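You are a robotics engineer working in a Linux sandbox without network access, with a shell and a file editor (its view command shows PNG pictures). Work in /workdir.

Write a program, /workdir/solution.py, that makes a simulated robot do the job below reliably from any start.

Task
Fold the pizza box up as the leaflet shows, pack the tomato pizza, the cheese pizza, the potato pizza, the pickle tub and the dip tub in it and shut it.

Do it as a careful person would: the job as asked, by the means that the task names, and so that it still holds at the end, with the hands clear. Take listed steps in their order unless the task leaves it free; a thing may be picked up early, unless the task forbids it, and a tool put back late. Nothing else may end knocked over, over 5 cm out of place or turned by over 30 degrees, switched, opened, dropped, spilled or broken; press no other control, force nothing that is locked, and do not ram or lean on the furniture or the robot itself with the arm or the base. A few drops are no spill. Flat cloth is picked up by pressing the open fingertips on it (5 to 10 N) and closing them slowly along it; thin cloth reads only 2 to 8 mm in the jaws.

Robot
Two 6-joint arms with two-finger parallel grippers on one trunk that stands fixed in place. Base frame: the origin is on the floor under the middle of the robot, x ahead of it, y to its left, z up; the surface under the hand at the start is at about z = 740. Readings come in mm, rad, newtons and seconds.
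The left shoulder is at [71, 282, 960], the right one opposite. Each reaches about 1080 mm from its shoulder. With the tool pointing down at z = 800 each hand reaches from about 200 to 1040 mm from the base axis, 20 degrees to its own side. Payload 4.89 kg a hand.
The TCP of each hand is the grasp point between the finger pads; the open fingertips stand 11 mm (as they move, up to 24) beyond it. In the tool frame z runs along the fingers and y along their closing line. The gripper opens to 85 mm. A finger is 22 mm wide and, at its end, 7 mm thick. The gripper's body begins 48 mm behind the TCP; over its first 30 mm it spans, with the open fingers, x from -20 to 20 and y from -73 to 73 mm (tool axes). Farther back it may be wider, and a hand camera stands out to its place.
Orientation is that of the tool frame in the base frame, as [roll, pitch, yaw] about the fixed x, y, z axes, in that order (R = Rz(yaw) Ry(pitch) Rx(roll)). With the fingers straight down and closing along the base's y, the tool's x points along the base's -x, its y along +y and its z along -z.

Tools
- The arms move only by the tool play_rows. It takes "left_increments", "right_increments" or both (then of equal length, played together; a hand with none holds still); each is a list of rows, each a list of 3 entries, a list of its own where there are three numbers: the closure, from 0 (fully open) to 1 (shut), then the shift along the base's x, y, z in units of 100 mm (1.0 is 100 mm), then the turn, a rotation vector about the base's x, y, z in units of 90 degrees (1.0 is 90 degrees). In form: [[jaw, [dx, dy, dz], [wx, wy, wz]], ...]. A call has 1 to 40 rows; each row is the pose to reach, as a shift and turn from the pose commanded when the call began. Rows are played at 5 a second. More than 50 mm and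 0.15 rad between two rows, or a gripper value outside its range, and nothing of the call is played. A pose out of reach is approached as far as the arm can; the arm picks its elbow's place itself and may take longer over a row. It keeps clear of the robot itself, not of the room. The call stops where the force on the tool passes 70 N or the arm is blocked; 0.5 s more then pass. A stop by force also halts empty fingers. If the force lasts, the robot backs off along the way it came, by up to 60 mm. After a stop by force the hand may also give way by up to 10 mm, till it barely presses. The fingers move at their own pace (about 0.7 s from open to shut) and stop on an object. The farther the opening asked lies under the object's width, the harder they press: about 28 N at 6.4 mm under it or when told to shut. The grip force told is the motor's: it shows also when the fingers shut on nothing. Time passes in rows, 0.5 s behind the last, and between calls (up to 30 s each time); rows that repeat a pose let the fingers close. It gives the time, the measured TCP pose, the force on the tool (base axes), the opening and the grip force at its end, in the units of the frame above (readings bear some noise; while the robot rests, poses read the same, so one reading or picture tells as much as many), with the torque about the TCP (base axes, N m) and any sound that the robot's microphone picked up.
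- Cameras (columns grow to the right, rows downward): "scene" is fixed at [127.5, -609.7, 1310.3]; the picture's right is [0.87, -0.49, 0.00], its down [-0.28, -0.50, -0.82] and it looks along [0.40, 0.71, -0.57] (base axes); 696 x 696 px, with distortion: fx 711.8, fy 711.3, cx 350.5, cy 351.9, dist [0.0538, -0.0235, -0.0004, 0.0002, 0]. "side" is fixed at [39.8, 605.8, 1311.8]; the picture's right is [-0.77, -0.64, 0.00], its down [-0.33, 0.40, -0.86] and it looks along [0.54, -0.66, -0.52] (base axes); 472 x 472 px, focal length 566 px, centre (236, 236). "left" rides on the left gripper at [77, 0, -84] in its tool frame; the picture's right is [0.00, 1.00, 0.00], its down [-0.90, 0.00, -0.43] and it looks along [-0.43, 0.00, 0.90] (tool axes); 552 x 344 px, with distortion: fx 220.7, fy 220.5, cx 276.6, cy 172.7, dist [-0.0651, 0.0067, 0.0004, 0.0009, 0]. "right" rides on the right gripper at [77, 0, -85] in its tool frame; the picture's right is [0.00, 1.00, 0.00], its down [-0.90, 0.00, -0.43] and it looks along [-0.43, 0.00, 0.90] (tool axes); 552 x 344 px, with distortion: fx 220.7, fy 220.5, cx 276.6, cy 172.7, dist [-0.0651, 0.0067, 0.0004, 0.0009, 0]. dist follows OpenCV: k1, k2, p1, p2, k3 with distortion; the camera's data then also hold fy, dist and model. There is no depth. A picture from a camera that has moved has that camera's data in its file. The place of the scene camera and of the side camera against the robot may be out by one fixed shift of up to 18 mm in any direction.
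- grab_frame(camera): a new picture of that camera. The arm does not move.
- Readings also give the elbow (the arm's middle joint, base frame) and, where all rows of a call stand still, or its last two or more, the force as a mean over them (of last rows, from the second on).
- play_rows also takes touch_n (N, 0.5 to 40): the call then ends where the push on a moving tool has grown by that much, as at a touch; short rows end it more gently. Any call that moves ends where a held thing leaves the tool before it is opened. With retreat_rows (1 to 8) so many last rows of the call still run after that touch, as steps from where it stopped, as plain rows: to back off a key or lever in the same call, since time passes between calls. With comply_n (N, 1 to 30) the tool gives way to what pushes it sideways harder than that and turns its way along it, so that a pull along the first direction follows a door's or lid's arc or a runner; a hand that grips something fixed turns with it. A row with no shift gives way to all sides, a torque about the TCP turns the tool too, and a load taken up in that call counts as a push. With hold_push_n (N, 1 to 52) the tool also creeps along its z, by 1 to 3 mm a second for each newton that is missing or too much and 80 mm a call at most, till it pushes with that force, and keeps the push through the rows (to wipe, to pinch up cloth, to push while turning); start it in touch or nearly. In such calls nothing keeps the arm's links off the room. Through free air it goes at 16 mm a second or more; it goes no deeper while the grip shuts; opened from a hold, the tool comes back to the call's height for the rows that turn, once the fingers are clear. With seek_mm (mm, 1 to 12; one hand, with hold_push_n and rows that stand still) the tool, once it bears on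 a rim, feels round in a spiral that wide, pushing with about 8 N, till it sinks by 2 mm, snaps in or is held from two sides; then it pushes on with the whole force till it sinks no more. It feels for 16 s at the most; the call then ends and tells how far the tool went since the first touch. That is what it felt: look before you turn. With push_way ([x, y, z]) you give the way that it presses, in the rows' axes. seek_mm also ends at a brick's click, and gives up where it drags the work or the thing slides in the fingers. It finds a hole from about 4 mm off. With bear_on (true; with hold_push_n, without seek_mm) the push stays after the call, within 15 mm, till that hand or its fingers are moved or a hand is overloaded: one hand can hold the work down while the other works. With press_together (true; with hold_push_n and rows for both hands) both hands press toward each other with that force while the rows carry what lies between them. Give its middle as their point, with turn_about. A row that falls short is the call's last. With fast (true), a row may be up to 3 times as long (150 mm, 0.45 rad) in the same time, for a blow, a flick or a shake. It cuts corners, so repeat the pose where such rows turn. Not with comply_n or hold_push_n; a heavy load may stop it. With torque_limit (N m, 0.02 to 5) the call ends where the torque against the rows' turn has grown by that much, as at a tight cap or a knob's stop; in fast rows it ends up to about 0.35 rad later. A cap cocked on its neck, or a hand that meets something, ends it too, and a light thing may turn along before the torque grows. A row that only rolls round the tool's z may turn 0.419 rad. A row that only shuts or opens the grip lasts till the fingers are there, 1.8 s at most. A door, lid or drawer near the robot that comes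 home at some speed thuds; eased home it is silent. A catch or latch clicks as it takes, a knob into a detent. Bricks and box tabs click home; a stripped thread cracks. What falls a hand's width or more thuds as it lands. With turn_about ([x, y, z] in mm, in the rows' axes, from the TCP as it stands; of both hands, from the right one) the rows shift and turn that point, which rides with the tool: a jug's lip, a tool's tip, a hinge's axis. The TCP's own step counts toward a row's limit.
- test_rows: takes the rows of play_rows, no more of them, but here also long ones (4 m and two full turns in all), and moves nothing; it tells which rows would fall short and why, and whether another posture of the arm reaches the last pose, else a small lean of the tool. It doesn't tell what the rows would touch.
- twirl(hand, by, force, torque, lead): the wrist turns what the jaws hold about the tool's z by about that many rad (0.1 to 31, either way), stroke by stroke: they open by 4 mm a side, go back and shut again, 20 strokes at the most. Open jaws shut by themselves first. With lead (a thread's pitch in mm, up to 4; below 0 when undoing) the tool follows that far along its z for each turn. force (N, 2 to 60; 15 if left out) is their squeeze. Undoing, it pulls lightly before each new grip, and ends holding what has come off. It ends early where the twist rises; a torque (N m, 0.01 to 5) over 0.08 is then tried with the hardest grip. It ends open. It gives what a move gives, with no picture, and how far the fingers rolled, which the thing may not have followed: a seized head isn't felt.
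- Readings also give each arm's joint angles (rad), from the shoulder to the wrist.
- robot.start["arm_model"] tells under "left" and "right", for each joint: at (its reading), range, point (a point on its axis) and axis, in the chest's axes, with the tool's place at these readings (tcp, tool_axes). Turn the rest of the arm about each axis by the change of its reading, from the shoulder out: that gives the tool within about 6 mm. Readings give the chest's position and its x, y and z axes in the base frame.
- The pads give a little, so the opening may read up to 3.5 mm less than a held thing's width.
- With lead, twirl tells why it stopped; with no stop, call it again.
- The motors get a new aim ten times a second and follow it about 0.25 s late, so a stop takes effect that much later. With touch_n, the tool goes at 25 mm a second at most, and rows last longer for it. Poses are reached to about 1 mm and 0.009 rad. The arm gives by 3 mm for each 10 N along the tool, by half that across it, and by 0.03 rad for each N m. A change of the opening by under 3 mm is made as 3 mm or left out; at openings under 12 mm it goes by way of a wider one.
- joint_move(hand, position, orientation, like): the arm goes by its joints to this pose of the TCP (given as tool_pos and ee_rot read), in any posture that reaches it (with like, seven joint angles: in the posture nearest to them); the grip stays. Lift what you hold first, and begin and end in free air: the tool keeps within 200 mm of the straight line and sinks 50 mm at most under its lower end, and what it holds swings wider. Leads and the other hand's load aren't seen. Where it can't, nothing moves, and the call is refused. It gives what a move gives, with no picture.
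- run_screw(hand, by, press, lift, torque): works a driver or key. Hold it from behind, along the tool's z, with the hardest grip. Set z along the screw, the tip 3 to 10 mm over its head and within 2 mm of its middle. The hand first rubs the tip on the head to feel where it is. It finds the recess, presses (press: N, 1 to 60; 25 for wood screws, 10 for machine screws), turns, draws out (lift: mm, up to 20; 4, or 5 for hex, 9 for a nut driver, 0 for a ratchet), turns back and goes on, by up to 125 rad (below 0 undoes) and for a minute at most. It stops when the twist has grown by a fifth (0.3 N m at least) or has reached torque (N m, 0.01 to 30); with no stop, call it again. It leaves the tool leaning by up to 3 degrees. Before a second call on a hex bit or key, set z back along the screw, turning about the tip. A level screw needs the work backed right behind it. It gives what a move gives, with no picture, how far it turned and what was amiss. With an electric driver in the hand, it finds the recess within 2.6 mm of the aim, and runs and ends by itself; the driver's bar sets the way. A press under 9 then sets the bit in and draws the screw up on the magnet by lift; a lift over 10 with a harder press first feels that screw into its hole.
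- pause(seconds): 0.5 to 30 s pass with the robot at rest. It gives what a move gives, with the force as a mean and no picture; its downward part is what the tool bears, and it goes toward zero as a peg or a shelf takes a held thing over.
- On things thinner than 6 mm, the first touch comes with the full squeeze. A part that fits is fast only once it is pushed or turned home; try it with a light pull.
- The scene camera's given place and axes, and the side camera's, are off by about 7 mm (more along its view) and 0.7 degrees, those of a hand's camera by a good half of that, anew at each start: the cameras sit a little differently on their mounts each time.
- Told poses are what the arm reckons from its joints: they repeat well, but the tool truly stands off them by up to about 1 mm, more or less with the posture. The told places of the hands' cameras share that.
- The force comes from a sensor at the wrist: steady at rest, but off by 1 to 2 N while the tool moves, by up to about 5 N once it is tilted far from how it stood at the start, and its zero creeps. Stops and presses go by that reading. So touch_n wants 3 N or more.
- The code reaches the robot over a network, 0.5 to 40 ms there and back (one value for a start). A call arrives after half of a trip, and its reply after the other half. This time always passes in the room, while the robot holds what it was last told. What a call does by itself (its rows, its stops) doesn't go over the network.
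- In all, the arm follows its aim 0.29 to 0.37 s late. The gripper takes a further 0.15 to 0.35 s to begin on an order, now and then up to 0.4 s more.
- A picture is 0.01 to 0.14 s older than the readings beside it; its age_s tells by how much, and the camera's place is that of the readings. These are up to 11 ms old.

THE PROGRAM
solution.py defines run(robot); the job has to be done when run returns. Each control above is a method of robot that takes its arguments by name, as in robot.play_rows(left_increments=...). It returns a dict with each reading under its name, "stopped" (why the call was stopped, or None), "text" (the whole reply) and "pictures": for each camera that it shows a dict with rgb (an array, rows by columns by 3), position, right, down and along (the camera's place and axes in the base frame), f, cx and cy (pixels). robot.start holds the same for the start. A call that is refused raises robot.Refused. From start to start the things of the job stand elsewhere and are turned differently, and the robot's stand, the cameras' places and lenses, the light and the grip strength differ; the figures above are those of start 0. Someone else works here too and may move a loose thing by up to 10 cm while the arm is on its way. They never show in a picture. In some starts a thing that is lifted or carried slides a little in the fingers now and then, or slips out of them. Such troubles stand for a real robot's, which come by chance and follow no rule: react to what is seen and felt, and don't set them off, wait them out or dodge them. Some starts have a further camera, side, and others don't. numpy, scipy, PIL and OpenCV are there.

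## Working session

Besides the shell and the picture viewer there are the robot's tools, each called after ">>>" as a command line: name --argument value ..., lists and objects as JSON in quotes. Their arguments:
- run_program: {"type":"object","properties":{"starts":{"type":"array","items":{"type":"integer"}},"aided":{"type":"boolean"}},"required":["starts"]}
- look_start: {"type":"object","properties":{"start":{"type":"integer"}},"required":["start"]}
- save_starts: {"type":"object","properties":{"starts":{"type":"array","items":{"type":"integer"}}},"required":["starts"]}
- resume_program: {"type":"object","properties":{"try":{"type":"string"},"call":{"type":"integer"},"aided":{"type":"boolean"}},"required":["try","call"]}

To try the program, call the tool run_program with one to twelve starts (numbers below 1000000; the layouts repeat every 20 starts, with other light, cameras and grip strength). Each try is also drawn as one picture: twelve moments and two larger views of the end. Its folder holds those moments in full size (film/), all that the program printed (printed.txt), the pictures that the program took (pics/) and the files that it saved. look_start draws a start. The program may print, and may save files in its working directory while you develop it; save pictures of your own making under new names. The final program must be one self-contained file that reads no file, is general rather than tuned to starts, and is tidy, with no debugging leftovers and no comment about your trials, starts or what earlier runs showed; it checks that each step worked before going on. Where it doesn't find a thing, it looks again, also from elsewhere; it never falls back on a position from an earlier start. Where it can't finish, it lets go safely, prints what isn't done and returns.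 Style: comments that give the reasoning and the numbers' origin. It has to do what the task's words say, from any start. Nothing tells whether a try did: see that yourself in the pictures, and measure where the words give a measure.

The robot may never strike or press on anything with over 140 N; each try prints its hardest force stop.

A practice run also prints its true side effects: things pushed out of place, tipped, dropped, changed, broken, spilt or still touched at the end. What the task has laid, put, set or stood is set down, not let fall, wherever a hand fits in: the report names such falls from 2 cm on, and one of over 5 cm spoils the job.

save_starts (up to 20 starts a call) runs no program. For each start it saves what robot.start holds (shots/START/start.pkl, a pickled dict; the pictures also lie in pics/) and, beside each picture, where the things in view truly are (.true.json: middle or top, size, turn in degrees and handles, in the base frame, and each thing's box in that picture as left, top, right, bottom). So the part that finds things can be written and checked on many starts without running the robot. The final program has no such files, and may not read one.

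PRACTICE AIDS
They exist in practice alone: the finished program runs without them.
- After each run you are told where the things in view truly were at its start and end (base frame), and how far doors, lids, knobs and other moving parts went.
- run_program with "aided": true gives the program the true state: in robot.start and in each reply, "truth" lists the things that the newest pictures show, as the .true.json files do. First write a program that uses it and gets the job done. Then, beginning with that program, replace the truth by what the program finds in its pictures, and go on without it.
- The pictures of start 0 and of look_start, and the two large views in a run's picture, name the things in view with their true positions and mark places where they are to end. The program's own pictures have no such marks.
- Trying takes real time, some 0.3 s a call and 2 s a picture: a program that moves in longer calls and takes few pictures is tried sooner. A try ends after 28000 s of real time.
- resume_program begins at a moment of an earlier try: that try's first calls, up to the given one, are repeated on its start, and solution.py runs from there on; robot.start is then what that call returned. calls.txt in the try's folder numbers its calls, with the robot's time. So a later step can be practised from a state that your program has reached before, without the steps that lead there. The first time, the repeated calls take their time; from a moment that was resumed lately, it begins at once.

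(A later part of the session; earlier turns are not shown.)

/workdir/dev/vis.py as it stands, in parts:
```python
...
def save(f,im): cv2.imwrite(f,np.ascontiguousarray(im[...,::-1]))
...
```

```bash
cd /workdir && cat src/h_pack.py
```

```text
# ------------------------------------------------------------------ packing

# name: kind, place in the box, and the side of the hand's camera (the jaws close across that way).
# In this order and layout, 3 mm or more stay between things, fingers, walls and the lid's wings.
# The food comes from the far side, so with the near side filled first none passes over another.
FOOD = {
    "tomato pizza": ("pizza", (43, 3), X),
    "cheese pizza": ("pizza", (0, 48), -Y),
    "potato pizza": ("pizza", (-43, 3), X),
    "pickle tub": ("pickle tub", (33, -51), -Y),
    "dip tub": ("dip tub", (-34, -51), -Y),
}
# What a Disc can tell apart; of the two pale pizzas, the paler is the potato one.
LOOKS = {"tomato pizza": ["tomato pizza"], "pale pizza": ["cheese pizza", "potato pizza"],
         "pickle tub": ["pickle tub"], "dip tub": ["dip tub"]}
# kind: width, the fingertips' height on it, and the opening that grips it.  A pizza gives like a
# sponge, by 2 mm a newton.  At 51.5 mm it is held with 1.3 to 2.4 N, three times what it needs, and
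# stays under the 7 N that dent it even while the jaws overshoot by 5 mm and more.
GRIPS = {"pizza": (58.0, 5.0, 51.5), "pickle tub": (44.0, 8.0, 41.0), "dip tub": (44.0, 8.0, 41.0)}
# The food lies between the blank and the leaflet.  x, and the y of the left and the right hand.
LOOKOUTS = ((670, 200, -160), (670, 30, -340), (520, 230, -130), (520, 30, -340), (380, 200, -200))

# Yaws of the gripper, best first: at 180 its camera is on the robot's side and it is clear of the leaflet.
YAWS = [180 + way * angle for angle in range(0, 106, 15) for way in (1, -1)]
BENCH = (-35, -170)  # the blank's front end lay there, so the table is free


def leaning(angle):
    """The way of fingers that point down and by that angle toward x."""
    return np.array([sind(angle), 0, -cosd(angle)])


def clearance(pose, points, load=None):
    """The least distance from the points to the upright gripper, or to the room above its parts.

    load is the width and grip height of what it holds.
    """
    position, R, opening = pose
    x, y, z = ((points - position) @ R).T
    height = reach(opening) - z
    # From and to along tool x, half width, and height over the fingertips: fingers, their links,
    # knuckles, body and camera.
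    parts = [(-11, 11, opening / 2 + 13, 0), (-20, 20, opening / 2 + 22, 37), (-20, 20, 73, 48),
             (-57, 38, 45, 85), (38, 112, 20, 96)]
    if load:
        parts.append((-load[0] / 2, load[0] / 2, load[0] / 2, -load[1]))
    gaps = [np.maximum([np.maximum(x0 - x, x - x1), np.abs(y) - half, low - height], 0)
            for x0, x1, half, low in parts]
    return np.linalg.norm(gaps, axis=1).min()


class Packing(Lid):
    """Find the food, and set each thing in its place with the nearer hand."""

    def obstacles(self, but):
        """Points on the rims of the box's panels and of all food but that."""
        points = [self.box.world((RIMS[name][1] + Z * CARD / 2) @ R.T + t)
                  for name, (R, t) in panel_frames(self.folds).items() if name != "base"]
        points += [place * [1, 1, 0] + Z * (TABLE + 23) + RAYS * GRIPS[FOOD[name][0]][0] / 2
                   for name, place in self.food.items() if name != but]
        return np.concatenate(points)

    def in_box(self, place):
        return np.all(np.abs(self.box.local(place)[..., :2]) < SIDE_HINGE, -1)

    def floor(self, place):
        return CARD * self.in_box(place)

    def park(self, hand):
        """High up at the hand's own side, out of the other's way."""
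        spot = np.array([500, side_of(hand) * 420, TABLE + 290])
        if np.linalg.norm(self.arms.aim[hand][0] - spot) > 10:
            self.arms.go(hand, self.raised(hand, 230), (spot, DOWN, 85.0))

    def search_food(self):
        """Look over the table from more and more places till all that is not packed has been seen."""
        views, seen, known = [], [], self.food
        for x, *sides in LOOKOUTS:
            self.arms.move({hand: [self.raised(hand, 250), (np.array([x, y, TABLE + 290]), DOWN, 85.0)]
                            for hand, y in zip(HANDS, sides)})
            for view in map(self.view, HANDS):
                views.append(view)
                seen += [disc for kind in KINDS for disc in find_food(view, kind, (x + 50, 0), 500)]
            self.food = {**{name: known[name] for name in self.packed}, **self.name_food(views, seen, known)}
            if len(self.food) == len(FOOD):
                return

    def name_food(self, views, seen, known):
        """The places of the things that are not packed yet.

        Only what two views put in the same place, at the height of its kind, counts: that rules
        out the drawings on the leaflet.
        """
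        found = {}
        for look, names in LOOKS.items():
            names = [name for name in names if name not in self.packed]
            taken, groups = [known[name] for name in self.packed], []
            for disc in seen:
                if disc.name == look and all(apart(disc.centre, place) > 15 for place in taken):
                    again = [Disc(view, disc.kind, disc.centre) for view in views]
                    group = [twin for twin in again if twin.name == look and apart(twin.centre, disc.centre) < 9]
                    if len(group) > 1:
                        groups.append(group)
                        taken.append(disc.centre)
            groups = sorted(groups, key=len, reverse=True)[:len(names)]
            groups.sort(key=lambda group: np.median([disc.pallor for disc in group]))
            places = [np.median([disc.centre for disc in group], 0) for group in groups]
            if len(places) == 1:  # with nothing to compare its colour with, it is what lay there before
                names.sort(key=lambda name: apart(known[name], places[0]) if name in known else 100)
            found.update(zip(names, places))
        return found

    def spot(self, view, name):
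        """Find the thing close to where it was; someone may have moved it by up to 100 mm."""
        place = self.food[name]
        discs = [disc for disc in find_food(view, FOOD[name][0], place, 125, TABLE + self.floor(place))
                 if all(apart(disc.centre, self.food[another]) > 15 for another in self.food if another != name)]
        return min(discs, key=lambda disc: apart(disc.centre, place), default=None)

    def grasp_frame(self, name, opening, height, yaws=YAWS, shifts=(0,), enough=6.0):
        """A frame under the thing whose x is the camera's side: the first that leaves enough room."""
        points = self.obstacles(name)
        frames = [Box(*(self.food[name] + shift * turn(Z, yaw)[:, 0])[:2], yaw, mirror=False)
                  for yaw in yaws for shift in shifts]
        room = [min(enough, clearance(frame.pose((0, 0, height), opening=opening), points)) for frame in frames]
        if max(room) < 1:
            raise Trouble(f"there is no room for the fingers round the {name}")
        return frames[np.argmax(room)]

    def approach(self, hand, name, opening, height):
        """Come down over the thing in two stages, and start anew whenever it is seen elsewhere."""
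        level = 230
        for _ in range(8):
            frame = self.grasp_frame(name, opening, height)
            if level == 230:
                self.arms.go(hand, self.raised(hand, level), frame.pose((0, 0, level), opening=opening))
                level = 110
            self.arms.go(hand, frame.pose((0, 0, level), opening=opening))
            disc = self.spot(self.view(hand), name)
            if disc is None:
                raise Trouble(f"the {name} is no longer there")
            shift, self.food[name] = apart(disc.centre, self.food[name]), disc.centre
            if shift > (12 if level == 110 else 4):
                level = 230
            elif level == 110:
                level = 45
            else:
                return frame.at([*disc.centre[:2], frame.place[2]])
        raise Trouble(f"the {name} does not stay put")

    def grip(self, hand, name, frame, height, opening, shut, lean=0):
        """Grip the thing and try the grip on a lift of 12 mm, from where a fall does no harm."""
        arms, width = self.arms, GRIPS[FOOD[name][0]][0]

        def pose(z):
            return frame.pose((0, 0, height + z), leaning(lean), X, width)[:2]

        arms.go(hand, (*pose(27), opening))
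        if arms.go(hand, pose(0), step=4, touch_n=4):
            raise Trouble(f"a finger met something beside the {name}")
        arms.go(hand, (None, None, shut))  # in one row: small steps overshoot
        arms.pause(2)  # on soft food the jaws hunt for that long
        slid = arms.go(hand, pose(12), step=6)
        if not slid and self.holds(hand):
            self.load = hand, name, frame
            return True
        if self.holds(hand):
            arms.go(hand, pose(0), step=4, touch_n=4)
        arms.go(hand, (None, None, opening))
        return False

    def pick(self, hand, name):
        """The jaws come down 7 mm clear of it on each side; in the box there is only room for 4."""
        width, height, shut = GRIPS[FOOD[name][0]]
        place = self.food[name]
        opening, height = width + (8 if self.in_box(place) else 14), height + self.floor(place)
        for _ in range(3):
            if self.grip(hand, name, self.approach(hand, name, opening, height), height, opening, shut):
                return
        raise Trouble(f"the {name} could not be gripped")

    def holds(self, hand):
        """Empty jaws read 0.3 N at most.  On a pizza the reading scatters, so a low one is taken again."""
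        def felt():
            return self.arms.reply[hand + "_grip_force"] > 0.5

        for _ in range(3):
            if not felt():
                self.arms.pause(0.5)
        return felt()

    def move_load(self, *path, **options):
        """Move the food.  Soft food can end a call as lost while still held; the grip force tells."""
        hand, name, _ = self.load
        for pose in path:
            for _ in range(3):
                ended = self.arms.go(hand, pose, **options)
                if not self.holds(hand):
                    self.load, self.fell[name] = None, self.arms.tip(hand)
                    raise Trouble(f"the {name} slipped out")
                if ended != "lost":
                    break

    def load_pose(self, frame, spot, z, camera=X, lean=0):
        """A waypoint for the hand with the food in it; its jaws stay as they are."""
        return frame.pose((*spot, z), leaning(lean), camera, GRIPS[FOOD[self.load[1]][0]][0])[:2]

    def route(self, slot, camera):
        """The lowest clear way to above the slot, so that no fall is deep.

        It crosses the side wall where no food lies behind it; if need be it first goes round the lid.
        """
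        hand, name, frame = self.load
        x, y, _ = self.box.local(frame.origin)
        side = 145 * (FAR if y > FLAP_EDGE or x < SIDE_HINGE else NEAR)  # on the near side the table may end
        beside = (side, min(slot[1], 0))
        ways = [[]] if self.in_box(frame.origin) else [[beside], [(side, min(y, 340)), beside]]
        points, load = self.obstacles(name), GRIPS[FOOD[name][0]][:2]
        for level in range(72, 240, 8):
            for way in ways:
                path = [self.load_pose(frame, (0, 0), level), *[self.load_pose(self.box, p, level) for p in way],
                        self.load_pose(self.box, slot, level, camera)]
                poses = [pose for pose in self.arms.rows({hand: path}, 15, 10)[hand] if pose[0][2] > path[0][0][2] - 1]
                if all(clearance(pose, points, load) > 10 for pose in poses):
                    return path
        raise Trouble(f"no way for the {name} is clear")

    def carry(self, slot, camera):
        """Bring the food over its slot, and make sure that the box is still there."""
        hand = self.load[0]
        self.move_load(*self.route(slot, camera), step=28)
        # From so close, the card's cut edges blur the outline; it only tells a shift of 5 mm or more.
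        count, share = Fit([self.view(hand)], self.box, self.folds, loose=(0.01,) * 3, radii=(9,)).support()
        if count < 35 or share < 0.6:
            self.move_load(self.load_pose(self.box, slot, 200, camera), step=28)
            self.see([self.view(hand)])

    def set_down(self, frame, spot, camera):
        """Lower the food till it stands, open just enough to clear it, and rise."""
        hand, name, _ = self.load
        width, height, _ = GRIPS[FOOD[name][0]]
        place = frame.world((*spot, 0))
        height += self.floor(place)
        high = self.tip(hand)[2]
        self.move_load(*[self.load_pose(frame, spot, z, camera) for z in ((high, 72) if high > 76 else ())], step=28)
        self.move_load(self.load_pose(frame, spot, height, camera), step=5, touch_n=4)
        if self.tip(hand)[2] > height + 14:  # higher than it can have slid down in the jaws
            raise Trouble(f"the {name} met something on its way down")
        self.arms.go(hand, (None, None, width + 7))
        self.load, self.food[name] = None, place
        self.arms.go(hand, (self.arms.aim[hand][0] + 22 * Z,),
                     frame.pose((*spot, 110), camera=camera, opening=width + 7), step=22)

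    def let_go(self):
        """Food that is still in the jaws is first put back where it was taken from."""
        if self.load:
            hand, _, frame = self.load
            try:
                self.arms.sync(hand)
                self.move_load(self.raised(hand, 210), self.load_pose(frame, (0, 0), 210), step=28)
                self.set_down(frame, (0, 0), X)
            except Trouble as trouble:
                print(f"While putting food back: {trouble}.")
                self.load = None
                self.get_clear(hand, (None, None, 75.0))
        super().let_go()

    def look_fallen(self, hand, name):
        """Look from five sides at where the thing was lost; returns its tilt, heading and middle."""
        (x, y, _), views = self.box.local(self.fell[name]), []
        for shift, camera in ((55, Y), (-55, Y), (0, X), (-55, -Y), (55, -Y)):
            spot = (np.clip(x, -90, 90) + shift, y, 210)  # clear of lid and leaflet
            self.arms.go(hand, self.raised(hand, 210), self.box.pose(spot, camera=camera, opening=85.0))
            views.append(self.view(hand))
        score, *pose = find_fallen(views, FOOD[name][0], self.fell[name], self.floor, self.food.values())
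        if score < 0.4:
            raise Trouble(f"the {name} was not found")
        return pose

    def face_up(self, hand, name):
        """From afar, a thing that leans or lies face down can pass for upright; look from just over the walls."""
        frame = self.grasp_frame(name, 66.0, 65)
        self.arms.go(hand, self.raised(hand, 210), *[frame.pose((0, 0, z), opening=66.0) for z in (210, 65)])
        disc = self.spot(self.view(hand), name)
        return disc is not None and apart(disc.centre, self.food[name]) < 7

    def tip_onto(self, bench, hand, name, frame, height, take, leave):
        """Grip the thing with the fingers leaning by `take`; put it down with them leaning by `leave`.

        The jaws may miss its rim, so they shut to the width of its foot.
        """
        kind = FOOD[name][0]
        opening = GRIPS[kind][0] + 12
        self.arms.go(hand, self.raised(hand, 80), frame.pose((0, 0, 80), leaning(take), opening=opening))
        if not self.grip(hand, name, frame, height, opening, 2 * FOOT[kind], take):
            raise Trouble(f"the {name} could not be gripped")
        self.load, self.fell[name] = (hand, name, bench), bench.origin
        high = 50 if take else 110  # from elsewhere it has to clear the walls
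        self.move_load(self.raised(hand, high), self.load_pose(bench, (0, 0), high, X, take),
                       self.load_pose(bench, (0, 0), 45, X, leave), step=28)
        self.move_load(self.load_pose(bench, (0, 0), 3, X, leave), step=4, touch_n=4)
        self.arms.go(hand, (None, None, opening + 8))
        self.load = None
        self.arms.go(hand, self.raised(hand, 80), bench.pose((0, 0, 110), opening=85.0), step=25)

    def set_right(self, name):
        """A thing that fell on a wall's edge may lie tipped or upside down.  Right it before the box."""
        bench = Box(*self.box.world((*BENCH, 0))[:2], 180, mirror=False)
        width = GRIPS[FOOD[name][0]][0]
        for _ in range(5):
            self.fell[name] = self.food.get(name, self.fell[name])
            hand = nearer_hand(self.fell[name])
            self.park(other(hand))
            if name in self.food and self.face_up(hand, name):
                return
            self.food.pop(name, None)
            tilt, heading, self.food[name] = self.look_fallen(hand, name)
            flat, height = abs(cosd(tilt)) > 0.9, self.food[name][2] - TABLE - 7
            if flat and self.face_up(hand, name):
                return
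            if flat and apart(self.food[name], bench.origin) < 30:
                # Onto its side, and on from there.  At 52 degrees the gripper's body is still 24 mm
                # over the table; at more than 30 the other way, the arm would meet the trunk.
                self.tip_onto(bench, hand, name, bench.at([*self.food[name][:2] - (6, 0), 180]), 11, 52, -30)
                self.tip_onto(bench, hand, name, bench, width / 2 - 5, 52, -22)
            else:
                # Held across its level diameter, it is leant toward the nearer face and tips onto that.
                # Beside a wall, the pads (22 mm wide) may sit 8 mm and 20 degrees off that diameter.
                yaws = YAWS if flat else (heading + 90) % 180 + 90 + np.array([0, 10, -10, 20, -20])
                frame = self.grasp_frame(name, width + 12, height, yaws, (0, 4, -4, 8, -8), 4.0)
                lean = 0 if flat else 30 * np.sign(sind(2 * tilt) * cosd(heading - frame.place[2]))
                self.arms.go(hand, self.raised(hand, 210), frame.pose((0, 0, 210), opening=width + 12))
                self.tip_onto(bench, hand, name, frame, height, 0, lean)
            del self.food[name]
        raise Trouble(f"the {name} could not be set upright")

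    def pack_one(self, name):
        """It counts as packed once it is seen within 6 mm of its slot."""
        _, slot, camera = FOOD[name]

        def placed():
            return apart(self.box.local(self.food[name]), np.array(slot)) < 6

        def act(attempt):
            if attempt:
                self.park(self.lid)
                self.look_lid(self.front)
            if attempt or name not in self.food:
                self.search_food()
            if name in self.fell:
                self.set_right(name)
            if name not in self.food:
                raise Trouble(f"the {name} was not found")
            if not placed():
                hand = nearer_hand(self.food[name])
                self.park(other(hand))
                self.pick(hand, name)
                self.carry(slot, camera)
                self.set_down(self.box, slot, camera)
                disc = self.spot(self.view(hand), name)
                if disc is None:
                    self.fell[name] = self.food[name]
                    raise Trouble(f"the {name} is not seen in its place")
                self.food[name] = disc.centre
            if placed():
                self.packed.append(name)

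        self.until(f"pack the {name}", lambda: name in self.packed, act, tries=6)

    def pack(self):
        self.release()
        self.look_lid(self.front)
        for name in FOOD:
            self.pack_one(name)
```

```bash
cd /workdir && python3 - <<'E'
from PIL import Image
import glob
d='runs/091_start121/'
fs=sorted(glob.glob(d+'pics/7*.png'))+sorted(glob.glob(d+'pics/8*.png'))
print(fs)
ims=[d+'film/09_1006s.png',d+'film/10_1240s.png',d+'film/11_1391s.png']
W=Image.new('RGB',(1500,1000),'white')
for k,f in enumerate(ims):
    im=Image.open(f).convert('RGB'); print(im.size); im.thumbnail((500,500)); W.paste(im,(k*500,0))
for k,f in enumerate(['see_671.png','see_692.png']):
    im=Image.open(d+f).convert('RGB'); print(im.size); im.thumbnail((750,500)); W.paste(im,(k*750,500))
W.save('/tmp/a.png')
E
sed -n 1,1000p runs/091_start121/printed.txt | grep -v "^[0-9]" | cut -c1-200 | head -40; cat src/g_lid.py
```

```text
['runs/091_start121/pics/701_left.png', 'runs/091_start121/pics/703_left.png', 'runs/091_start121/pics/705_left.png', 'runs/091_start121/pics/707_left.png', 'runs/091_start121/pics/710_left.png', 'runs/091_start121/pics/712_left.png', 'runs/091_start121/pics/722_left.png', 'runs/091_start121/pics/726_left.png', 'runs/091_start121/pics/729_left.png', 'runs/091_start121/pics/750_left.png', 'runs/091_start121/pics/751_right.png', 'runs/091_start121/pics/754_left.png', 'runs/091_start121/pics/776_left.png', 'runs/091_start121/pics/777_right.png', 'runs/091_start121/pics/780_left.png', 'runs/091_start121/pics/781_right.png', 'runs/091_start121/pics/789_left.png', 'runs/091_start121/pics/790_right.png', 'runs/091_start121/pics/792_left.png', 'runs/091_start121/pics/793_right.png', 'runs/091_start121/pics/801_left.png', 'runs/091_start121/pics/802_right.png',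 'runs/091_start121/pics/804_left.png', 'runs/091_start121/pics/805_right.png']
(640, 400)
(640, 400)
(640, 400)
(552, 344)
(1104, 344)
While trying to pack the pickle tub: the pickle tub slipped out.
While trying to pack the pickle tub: a finger met something beside the pickle tub.
While trying to pack the dip tub: the dip tub slipped out.
While trying to pack the dip tub: the dip tub slipped out.
While trying to pack the dip tub: the dip tub slipped out.
While trying to shut the lid: a move stopped: stopped in row 8 (right hand): the force on the tool passed its limit at 70 N (the readings are from after the stop); the commanded pose is now the measur
While trying to shut the lid: the box was not recognised.
While trying to shut the lid: the box was not recognised.
While trying to shut the lid: the box was not recognised.
FAILED in shut could not shut the lid

# ------------------------------------------------------------------ leaflet steps 6 and 7: the lid

BACK_PIVOT = np.array([0, BACK_HINGE, CARD / 2])
LID_LENGTH = FLAP_HINGE - BACK_HINGE  # back wall and lid, which stay in line till the box is shut
WINGS = [("wing", s) for s in (NEAR, FAR)]
DOUBLE_WALL = -88.2  # the middle of the locked front wall, which is 10 mm thick


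def slope_axes(slope):
    """For a panel that rises by `slope` toward box y: the way along it, and its inner normal."""
    return np.array([0, cosd(slope), sind(slope)]), np.array([0, -sind(slope), cosd(slope)])


class Lid(Tray):
    """The front hand holds the tray while the lid hand raises the lid and folds its wings and flap."""

    def lid_slope(self):
        """The slope of the line from the back wall's crease to the flap's."""
        R, t = panel_frames(self.folds)["lid"]
        end = R @ (FLAP_HINGE * Y + Z * CARD / 2) + t - BACK_PIVOT
        return np.degrees(np.arctan2(end[2], end[1]))

    def look_lid(self, hand, guesses=({},), free=None):
        """From above the lid's end, both wings stand out against the table."""
        bent = {name: 8 for name in [*WINGS, "flap"] if self.folds.get(name)}
        free = {"back": 10, "lid": 3, **bent, **(free or {})}
        if hand == self.front:
            return self.look(hand, [(-10, -40, 250), (20, -90, 300)], guesses, free)
        loose = (4, 1, 0.3) if self.clamped else (20, 20, 8)
        return self.look(hand, [(0, 205, 270), (0, 150, 320)], guesses, free, camera=Y, loose=loose)

    def check_jaws(self, hand, thickness, what):
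        """The opening may read up to 3.5 mm short, so one card can only be told from too much."""
        if not -4 < self.arms.opening(hand) - thickness < 5:
            raise Trouble(f"the jaws do not hold {what}")

    def clamp(self, height=20):
        """Grip the front wall.  The jaws also pull the box straight, to where it is thought to be."""
        if self.clamped:
            return
        hand, arms = self.front, self.arms
        if self.holder != self.lid:
            self.release()
            self.look_lid(hand)

        def pose(z, opening):
            return self.box.pose((0, DOUBLE_WALL, z), asked=opening)

        opening = 45.0 if height < 25 else 30.0  # with the food in, there is less room
        arms.go(hand, self.raised(hand, 100), pose(100, opening), pose(62, opening))
        if arms.go(hand, pose(height, opening), step=5, touch_n=10):
            raise Trouble("a finger met something at the front wall")
        arms.go(hand, pose(height, 0.0), SAME, SAME)
        self.check_jaws(hand, 10, "the front wall")
        self.release()
        self.clamped, self.clamp_height = True, height

    def held_at(self, box, tilt=0.0):
        """The pose of the clamping hand that puts the box there, tilted up about its front edge."""
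        R, foot = turn(X, tilt), np.array([0, FRONT_HINGE - CARD / 2, 0])
        return box.pose(foot + R @ ([0, DOUBLE_WALL, self.clamp_height] - foot) + Z * tilt / 8, R @ -Z)

    def swivel(self, box, tilt=0.0):
        """Slide and turn the clamped box to that place."""
        change = box.place - self.box.place
        if np.abs(change).max() > 3:
            self.arms.go(self.front, *[self.held_at(box.at(self.box.place + u * change), tilt)
                                       for u in np.linspace(0.1, 1, 10)])
            self.box = box

    def roomy_place(self, least):
        """Where to have the box for working on the lid.

        The lid hand leans far out over the lid's end.  Its wrist, about over (50, 430), must stay
        `least` mm ahead of the robot or the arm folds up.  If need be the box is turned by up to
        25 degrees, then pushed away by up to 25 mm: so it stays within the blank's outline.
        """
        for effort in range(51):
            box = self.home.at(self.home.place + [max(effort - 25, 0), 0, -side_of(self.lid) * min(effort, 25)])
            if box.world((50, 430, 0))[0] > least:
                break
        return box

    def raise_lid(self):
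        """Tilt the box so that a finger gets under the flap, and bend the back wall up.

        The lid's weight then lets it sink back to about 35 degrees.
        """
        hand, arms, tried = self.lid, self.arms, False
        self.home = self.box

        def done():
            self.clamp()
            if tried:
                self.look_lid(hand, [{"back": a} for a in (0, 18, 35)])
            return self.lid_slope() > 24

        def under(slope, off=0.0):
            lean = np.interp(slope, [19, 60], [35, 15])
            edge = BACK_PIVOT + (FLAP_EDGE - BACK_HINGE) * slope_axes(slope)[0] + off * Y
            return self.ramp(edge, Y, slope, lean, 30, half=FINGER_BACK + 1)

        def act(attempt):
            nonlocal tried
            tried, start = True, max(self.lid_slope() - 2, 17)
            tilt = 17 if self.lid_slope() < 19 else 0  # the lid sags by 6 degrees
            self.withdraw(hand, 240)
            if tilt:
                # Drawn back to where the front wall lay, the lid cannot catch under anything as it rises.
                self.swivel(self.home.at(self.home.place - (30 + 15 * attempt) * self.home.axes[:, 1]))
            arms.go(self.front, *[self.held_at(self.box, tilt * u) for u in (0.25, 0.5, 0.75, 1)])
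            self.swivel(self.roomy_place(410), tilt)
            entry = under(start + 2, 45)
            arms.go(hand, (entry[0] + 110 * Z, entry[1]), entry)
            arms.go(hand, under(start), step=15)
            arms.move({self.front: [self.held_at(self.box)], hand: [under(start + 3)]}, swing=3)
            arms.go(hand, *[under(a) for a in np.linspace(start + 11, 100 + 5 * attempt, 10)], *[SAME] * 10)
            arms.go(hand, *[under(a) for a in range(92, 35, -8)], under(34, 40))

        self.until("raise the lid", done, act)

    def roll_wing(self, s):
        """Grip the wing by its outer end, along its crease, and roll it in by 114 degrees."""
        hand, arms, low, high = self.lid, self.arms, self.lid_slope(), 58

        def pose(angle, opening, out=0.0, slope=high):
            along, normal = slope_axes(slope)
            tip = (BACK_PIVOT + s * (WING_HINGE + 30 * cosd(angle)) * X + 30 * sind(angle) * normal
                   + (188 + out) * along)
            along, normal = slope_axes(high)
            return self.box.pose(tip, -along, cosd(angle) * X + s * sind(angle) * normal, asked=opening)

        start, rest = max(self.folds.get(("wing", s), 0), 0), rest_angle(114) + 4
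        arms.go(hand, pose(start, 80.0, 100, low + 6))
        # Open fingers are 13 mm shorter than shut ones, so they go in that much deeper.
        arms.go(hand, pose(start, 80.0, 75, low), pose(start, 80.0, -20, low), step=35)
        arms.go(hand, pose(start, 70.0, -14, (low + high) / 2), pose(start, 50.0), pose(start, 0.0), SAME, SAME)
        self.check_jaws(hand, CARD, "the wing")
        arms.go(hand, *[pose(a, 0.0) for a in np.linspace(start, 114, 16)[1:]], *[SAME] * 10,
                *[pose(a, 0.0) for a in np.linspace(114, rest, 8)[1:]])
        arms.go(hand, pose(rest, 25.0), SAME, pose(rest, 25.0, 0, low + 5), pose(rest, 25.0, 70, low + 5))

    def crimp_wing(self, s, seconds):
        """Squeeze the wing flat onto the lid, one finger behind the lid and one outside the wing."""
        hand, arms, low, high, inset = self.lid, self.arms, self.lid_slope(), 55, 22

        def pose(line, opening, x=-inset, slope=high, tool=high, depth=192, asked=None):
            """The jaws' closing line stands at `line` to the lid; the rear pad bears `x` from the crease."""
            along, normal = slope_axes(slope)
            ahead, up = slope_axes(tool)
            closing, across = s * cosd(line) * X + sind(line) * up, s * sind(line) * X - cosd(line) * up
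            tip = (BACK_PIVOT + s * (WING_HINGE + x) * X + depth * along - CARD / 2 * normal
                   + closing * opening / 2 + FINGER * across)
            return self.box.pose(tip, -ahead, s * across, opening, asked)

        def span(angle):
            """From the rear pad to the spot on the wing, 33 mm from its crease, that the other pad pushes."""
            return np.array([inset + 33 * cosd(angle) + CARD / 2 * sind(angle),
                             33 * sind(angle) + CARD / 2 * (1 - cosd(angle))])

        def squeeze(angle):
            # The push bends the lid sideways by up to 3 mm; the fingers lag by about 5 degrees.
            x, z = span(angle)
            return pose(np.degrees(np.arctan2(z, x)), np.hypot(x, z),
                        -inset - np.interp(angle, [68, 95, 110, 140], [0, 3, 3, 2]),
                        asked=np.hypot(*span(angle + 5)))

        arms.go(hand, pose(35, 66, 0, low + 8, 45, 285))
        arms.go(hand, pose(35, 66, 0, low - 3, 45, 250), pose(35, 66, -5, low - 3, 45), step=35)
        arms.go(hand, pose(35, 64, -inset, low, 45), pose(36, 60, -inset, (low + high) / 2, 50),
                pose(38, 54), step=20)
        for angles in ((62, 70, 78, 86, 93), (100, 108, 116), (124, 132, 140)):
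            arms.go(hand, *map(squeeze, angles))
        arms.go(hand, pose(90, 18, -inset - 8), pose(90, 6, -inset - 8, asked=0.0), SAME, SAME)
        self.check_jaws(hand, 2 * CARD, "wing and lid")
        arms.pause(seconds)
        arms.go(hand, pose(90, 40, -25), pose(75, 55), pose(55, 60), pose(45, 66),
                pose(45, 70, -15, low, 45), pose(45, 70, -5, low, 45, 290), step=25)

    def fold_wings(self):
        """The wings must rest a little past upright, so that they slip in between the side walls."""
        def measure(name, angles):
            self.look_lid(self.lid, [{name: a} for a in angles], {name: 12})
            return self.folds[name]

        def rolled(name):
            self.clamp()
            return measure(name, (0, 30, 60)) > 45

        def crimped(name):
            # The squeeze twists the box harder than the jaws on the front wall can hold it.
            self.hold(self.front, y=-10, tilt=10)
            return measure(name, (60, 80, 97)) > 90

        for name in WINGS:
            self.until("crease a wing", lambda: rolled(name), lambda _: self.roll_wing(name[1]))
        for name in WINGS:
            self.until("fold a wing in", lambda: crimped(name),
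                       lambda attempt: self.crimp_wing(name[1], 0.5 + 3 * attempt))

    def fold_flap(self):
        """Grip the flap by its edge and roll it in by 112 degrees; it then rests at 55."""
        hand, arms = self.lid, self.arms

        def done():
            self.clamp()
            self.look_lid(hand, [{"flap": a} for a in (0, 28, 55)], {"flap": 12})
            return self.folds["flap"] > 42

        def pose(slope, angle, opening, out=0.0, lead=0.0):
            tip = BACK_PIVOT + LID_LENGTH * slope_axes(slope)[0] + (19 + out) * slope_axes(slope + angle)[0]
            return self.box.pose(tip, -slope_axes(slope + angle + lead)[0], asked=opening)

        def act(_):
            low, start, rest = self.lid_slope(), max(self.folds["flap"], 0), rest_angle(112)
            arms.go(hand, pose(low + 10, start, 80.0, 75, 15))
            arms.go(hand, pose(low, start, 80.0, 55, 15), pose(low, start, 80.0, 0, 15), step=35)
            arms.go(hand, pose(low, start, 0.0, 0, 15), SAME, SAME)
            self.check_jaws(hand, CARD, "the flap")
            arms.go(hand, *[pose(low + u * (29 - low), start + u * (112 - start), 0.0)
                            for u in np.linspace(0.2, 1, 12)], *[SAME] * 10,
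                    *[pose(29 + u * (low - 29), 112 + u * (rest - 112), 0.0) for u in np.linspace(0, 1, 7)[1:]])
            arms.go(hand, pose(low, rest, 40.0), SAME, SAME, pose(low, rest, 40.0, 60))

        self.until("fold the flap", done, act)
        self.withdraw(hand, 280)
        self.swivel(self.home)  # back where the lid was clear of the food
```

View /tmp/a.png

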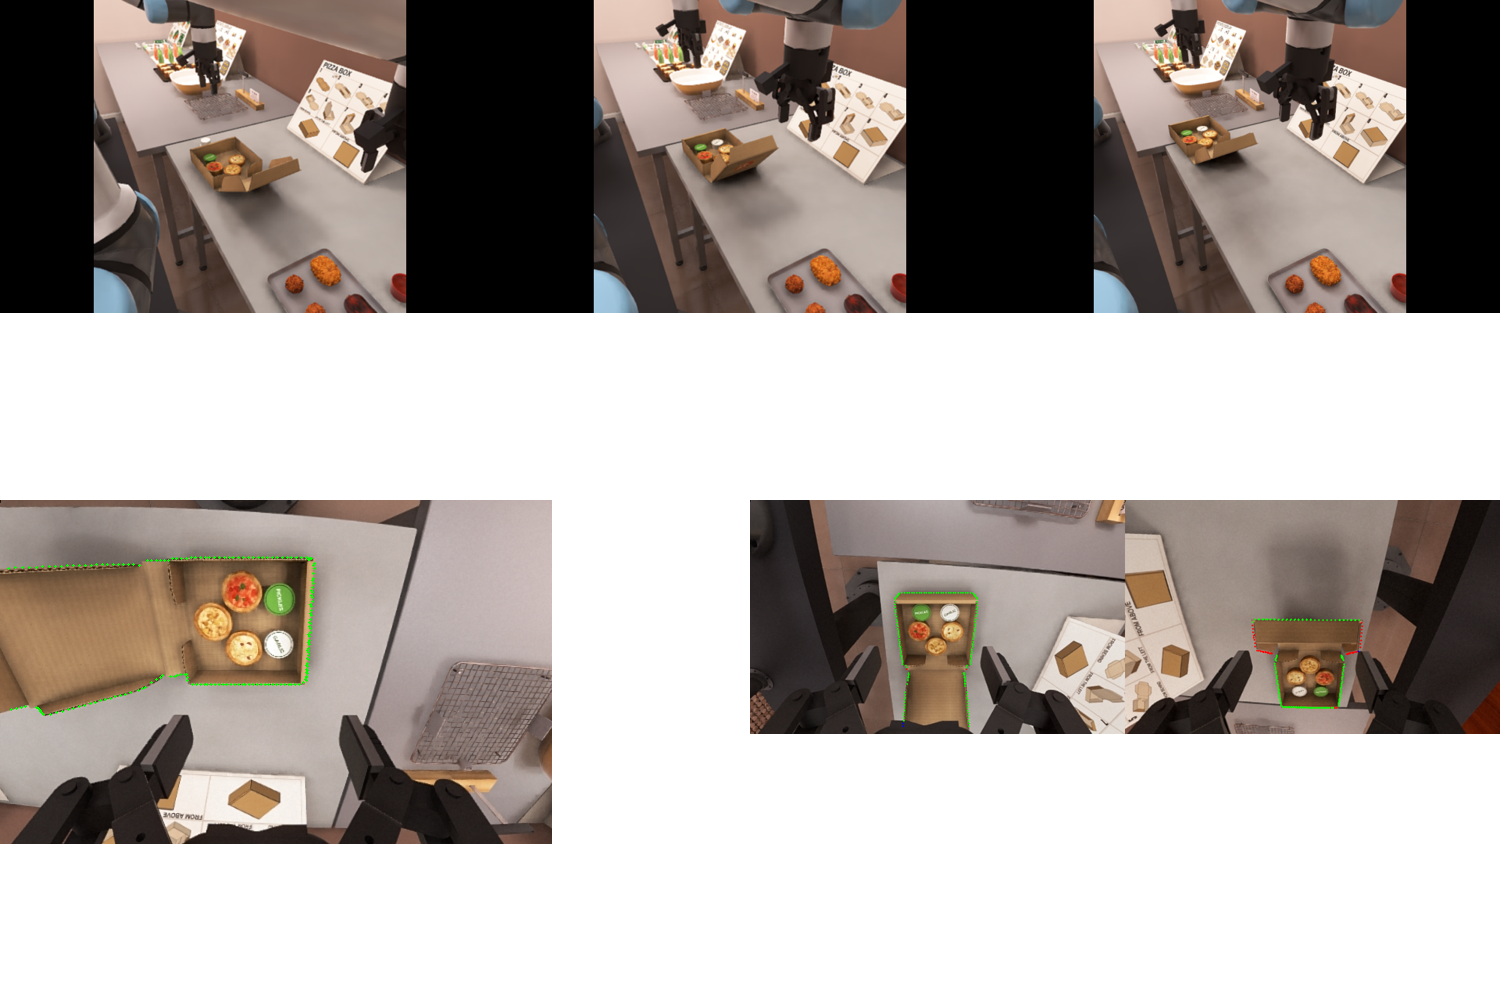

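```bash
cd /workdir && for r in 091_start124 084_start104 084_start105 084_start106 084_start107 084_start108 084_start109 084_start110 084_start111 084_start112 084_start113 084_start114 084_start115; do echo "== $r"; grep "STEP shut" -A22 runs/$r/log.txt | grep -E "SEE|swing_lid . \[ *-?[0-9.]+ +[0-9.]+ +(9|14)[0-9]|tuck_flap" | head -6 | sed -E 's/front=.*back=/back=/; s/sN=.*wN/wN/; s/sF=.*wF/wF/' | cut -c1-130; done; ls runs | grep -E "_start(1|21|41|61|81|101|121)$"
```

```text
== 091_start124
313 575 SEE [570.7  69.7 180.7] err [-0.3 -0.3 -0.3] n=182 1.00 back=28/? lid=8/7 flap=53/55 wN=94/? wF=97/?
318 589   swing_lid r [ -0.   47.6 144.4] F[-0.7  2.1 -0.4] w0.0/28.9  
321 596   swing_lid r [-0.1  3.4 98.9] F[-0.2  1.7  1. ] w0.0/29.2  
322 599   tuck_flap l [  0.1 -89.8 116.8] F[ 0.5 -0.6  1.2] w0.0/29.1  
323 601   tuck_flap r [ -0.5 130.8  25.7] F[-0.5  0.6  0.4] w0.0/32.1  
324 603   tuck_flap r [ -0.5 103.7  25.1] F[ 0.   0.5 -0.1] w0.0/31.0  
== 084_start104
310 562 SEE [571.6  72.6 182.3]  n=177 0.99 back=31/? lid=4/? flap=53/? wN=95/? wF=96/?
315 576   swing_lid r [ -0.2  47.9 144.3] F[-1.3  1.   1.3] w0.0/18.2  
318 583   swing_lid r [ 0.6  4.2 98.8] F[0.1 0.6 1.4] w0.0/18.1  
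319 585   tuck_flap l [ -0.3 -87.5 116.6] F[-0.7 -1.6  1.1] w0.0/17.7  
320 588   tuck_flap r [ -0.2 131.5  24.9] F[-0.5 -0.7  1.7] w0.0/22.3  
321 589   tuck_flap r [ -0.3 104.9  24.7] F[0.3 1.  0.7] w0.0/18.1  
== 084_start105
324 587 SEE [505.8  93.1 193.2]  n=179 1.00 back=31/? lid=2/? flap=56/? wN=96/? wF=96/?
329 601   swing_lid r [  0.1  47.5 144.5] F[ 0.6  1.7 -0.3] w0.0/28.9  
332 608   swing_lid r [ 0.1  2.8 98.8] F[-0.1  0.5  0.5] w0.0/28.9  
333 611   tuck_flap l [ -0.5 -89.4 117.2] F[1.8 0.1 1.6] w0.0/28.8  
334 613   tuck_flap r [  0.  130.3  24.8] F[ 0.4 -0.2  0.5] w0.0/28.4  
335 615   tuck_flap r [ -0.1 103.8  24. ] F[-0.5  0.3  0.5] w0.0/28.0  
== 084_start106
314 589 SEE [508.6  20.5 188.4]  n=186 1.00 back=30/? lid=6/? flap=52/? wN=95/? wF=96/?
319 603   swing_lid r [ -0.   47.5 144.7] F[-1.8  1.5  0.4] w0.0/18.4  
322 610   swing_lid r [-0.1  3.2 99.3] F[-2.9  0.2  1.6] w0.0/18.7  
323 613   tuck_flap l [ -0.  -89.8 117.3] F[-2.7  1.8  0.6] w0.0/19.4  
324 615   tuck_flap r [ -0.3 131.   25.5] F[-0.8 -0.1 -0.2] w0.0/23.5  
325 616   tuck_flap r [  0.  104.   25.1] F[-1.1  0.4 -0.4] w0.0/23.5  
== 084_start107
331 626 SEE [484.7 130.6 203. ]  n=177 0.99 back=31/? lid=5/? flap=53/? wN=94/? wF=97/?
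336 640   swing_lid r [  0.5  47.2 145.2] F[-1.2  1.7  0. ] w0.0/16.6  
339 648   swing_lid r [ 0.1  3.3 99.9] F[-1.   1.6  0.9] w0.0/16.6  
340 650   tuck_flap l [  0.  -89.2 117.5] F[-0.3 -1.2  1.4] w0.0/15.9  
341 653   tuck_flap r [ -0.4 130.7  25.7] F[-0.3  0.1  0. ] w0.0/19.2  
342 654   tuck_flap r [  0.4 103.4  25.9] F[-0.1  0.8 -0.2] w0.0/16.1  
== 084_start108
308 568 SEE [501.8 151.  173.5]  n=183 1.00 back=31/? lid=5/? flap=52/? wN=94/? wF=96/?
313 582   swing_lid r [  0.2  47.2 144. ] F[-0.7  1.2  1.4] w0.0/14.2  
316 590   swing_lid r [ 0.4  4.  99.2] F[0.5 0.1 2.7] w0.0/14.3  
317 592   tuck_flap l [ -0.1 -89.8 116.8] F[ 0.5 -0.6  1.3] w0.0/13.8  
318 594   tuck_flap r [  0.5 131.   25. ] F[0.3 0.1 0.2] w0.0/19.8  
319 596   tuck_flap r [  0.3 104.3  25. ] F[-0.3 -0.   0. ] w0.0/19.8  
== 084_start109
320 602 SEE [499.8 153.4 171.4]  n=183 1.00 back=30/? lid=7/? flap=52/? wN=95/? wF=97/?
325 616   swing_lid r [ -0.1  48.3 144.4] F[1.9 1.8 0.1] w0.0/18.5  
328 624   swing_lid r [ 0.2  3.8 98.9] F[1.9 0.9 1. ] w0.0/17.6  
329 626   tuck_flap l [ -0.2 -89.7 116.3] F[-1.5 -0.5  2. ] w0.0/18.4  
330 629   tuck_flap r [  0.  131.3  25. ] F[ 0.8  0.2 -0.4] w0.0/22.8  
331 630   tuck_flap r [  0.2 104.1  25. ] F[ 0.9  0.2 -0.5] w0.0/22.7  
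== 084_start110
372 683 SEE [440.6  61.3 163.2]  n=169 0.96 back=36/? lid=7/? flap=52/? wN=96/? wF=107/?
378 700   swing_lid r [ -1.3  47.4 143.9] F[-1.6  0.5  0.9] w0.0/25.2  
381 707   swing_lid r [-0.4  3.8 98.5] F[-2.   0.2  1.5] w0.0/25.3  
382 710   tuck_flap l [  0.8 -89.4 115.8] F[-0.5 -0.4  0.4] w0.0/25.9  
383 712   tuck_flap r [ -0.9 131.2  24.4] F[-0.3  0.6  1. ] w0.0/25.2  
384 714   tuck_flap r [ -0.6 105.1  24.3] F[-0.2  1.1  0.4] w0.0/25.4  
== 084_start111
308 569 SEE [423.2 159.9   6.4]  n=171 0.99 back=30/? lid=2/? flap=55/? wN=96/? wF=96/?
314 586   swing_lid l [ -0.   47.3 144.3] F[-0.3  2.5  0. ] w0.0/33.5  
317 593   swing_lid l [ 0.   3.7 99.7] F[-0.5  0.9  1.7] w0.0/33.8  
318 595   tuck_flap r [ -0.9 -88.9 116.5] F[ 1.1 -0.6  2. ] w0.0/33.9  
319 598   tuck_flap l [  0.3 130.7  25.1] F[-0.7  0.7  0.4] w0.0/32.9  
320 599   tuck_flap l [  0.4 104.4  24.8] F[-0.2  1.2 -0.3] w0.0/34.0  
== 084_start112
322 602 SEE [579.4  41.9 165. ]  n=186 1.00 back=30/? lid=6/? flap=50/? wN=94/? wF=98/?
327 616   swing_lid r [  0.9  47.5 144.5] F[ 0.6  0.9 -1.1] w0.0/16.6  
330 624   swing_lid r [ 1.2  3.3 99.3] F[0.6 0.4 0.4] w0.0/16.0  
331 626   tuck_flap l [ -0.  -89.5 116.7] F[ 1.4 -2.1  1.2] w0.0/16.2  
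332 628   tuck_flap r [  1.4 130.2  24.9] F[ 0.8 -0.2 -0.1] w0.0/20.4  
333 630   tuck_flap r [  0.7 103.8  24.6] F[ 0.3 -0.3  0.3] w0.0/20.9  
== 084_start113
309 580 SEE [458.7 -50.2 159.6]  n=176 0.94 back=28/? lid=7/? flap=53/? wN=95/? wF=96/?
315 597   swing_lid r [  1.   47.6 144.6] F[-0.   1.  -0.5] w0.0/29.3  
318 604   swing_lid r [ 1.2  3.7 99.3] F[ 0.3 -0.6  0.8] w0.0/30.0  
319 606   tuck_flap l [  0.1 -89.1 115.8] F[ 0.9 -1.6  1.6] w0.0/29.5  
320 609   tuck_flap r [  0.6 130.6  24.9] F[-0.2 -0.6 -0.1] w0.0/32.6  
321 610   tuck_flap r [  0.9 104.2  24.6] F[-0.3  0.5 -0.2] w0.0/29.9  
== 084_start114
310 582 SEE [470.8  53.2 168.2]  n=181 1.00 back=30/? lid=4/? flap=53/? wN=94/? wF=96/?
315 596   swing_lid r [ -0.3  48.  143.6] F[0.2 1.6 0.9] w0.0/32.2  
318 604   swing_lid r [ 0.1  3.9 98.8] F[0.3 0.1 2.6] w0.0/31.9  
319 606   tuck_flap l [ -0.5 -89.8 116.5] F[ 0.3 -1.7  1.2] w0.0/31.5  
320 608   tuck_flap r [  0.4 131.5  24.3] F[ 0.1 -0.3  0. ] w0.0/33.7  
321 610   tuck_flap r [  0.2 104.1  24.4] F[0.3 0.4 0.1] w0.0/33.7  
== 084_start115
311 584 SEE [531.5 125.7 159.7]  n=185 0.99 back=30/? lid=6/? flap=51/? wN=96/? wF=97/?
316 597   swing_lid r [  0.8  47.7 145.3] F[-0.5  1.9 -0.5] w0.0/19.7  
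319 605   swing_lid r [ 1.2  4.  99.6] F[-0.5  0.9  1.2] w0.0/19.4  
320 607   tuck_flap l [ -0.1 -89.6 117. ] F[ 1.2 -1.2  0.9] w0.0/20.5  
321 609   tuck_flap r [  0.9 131.1  25.8] F[-1.2  0.8  0.1] w0.0/24.0  
322 611   tuck_flap r [  1.  104.7  25.2] F[-1.4  1.3 -1.2] w0.0/23.8  
012_start1
013_start1
014_start1
015_start1
016_start1
025_start1
072_start81
074_start101
086_start1
087_start121
091_start121
```

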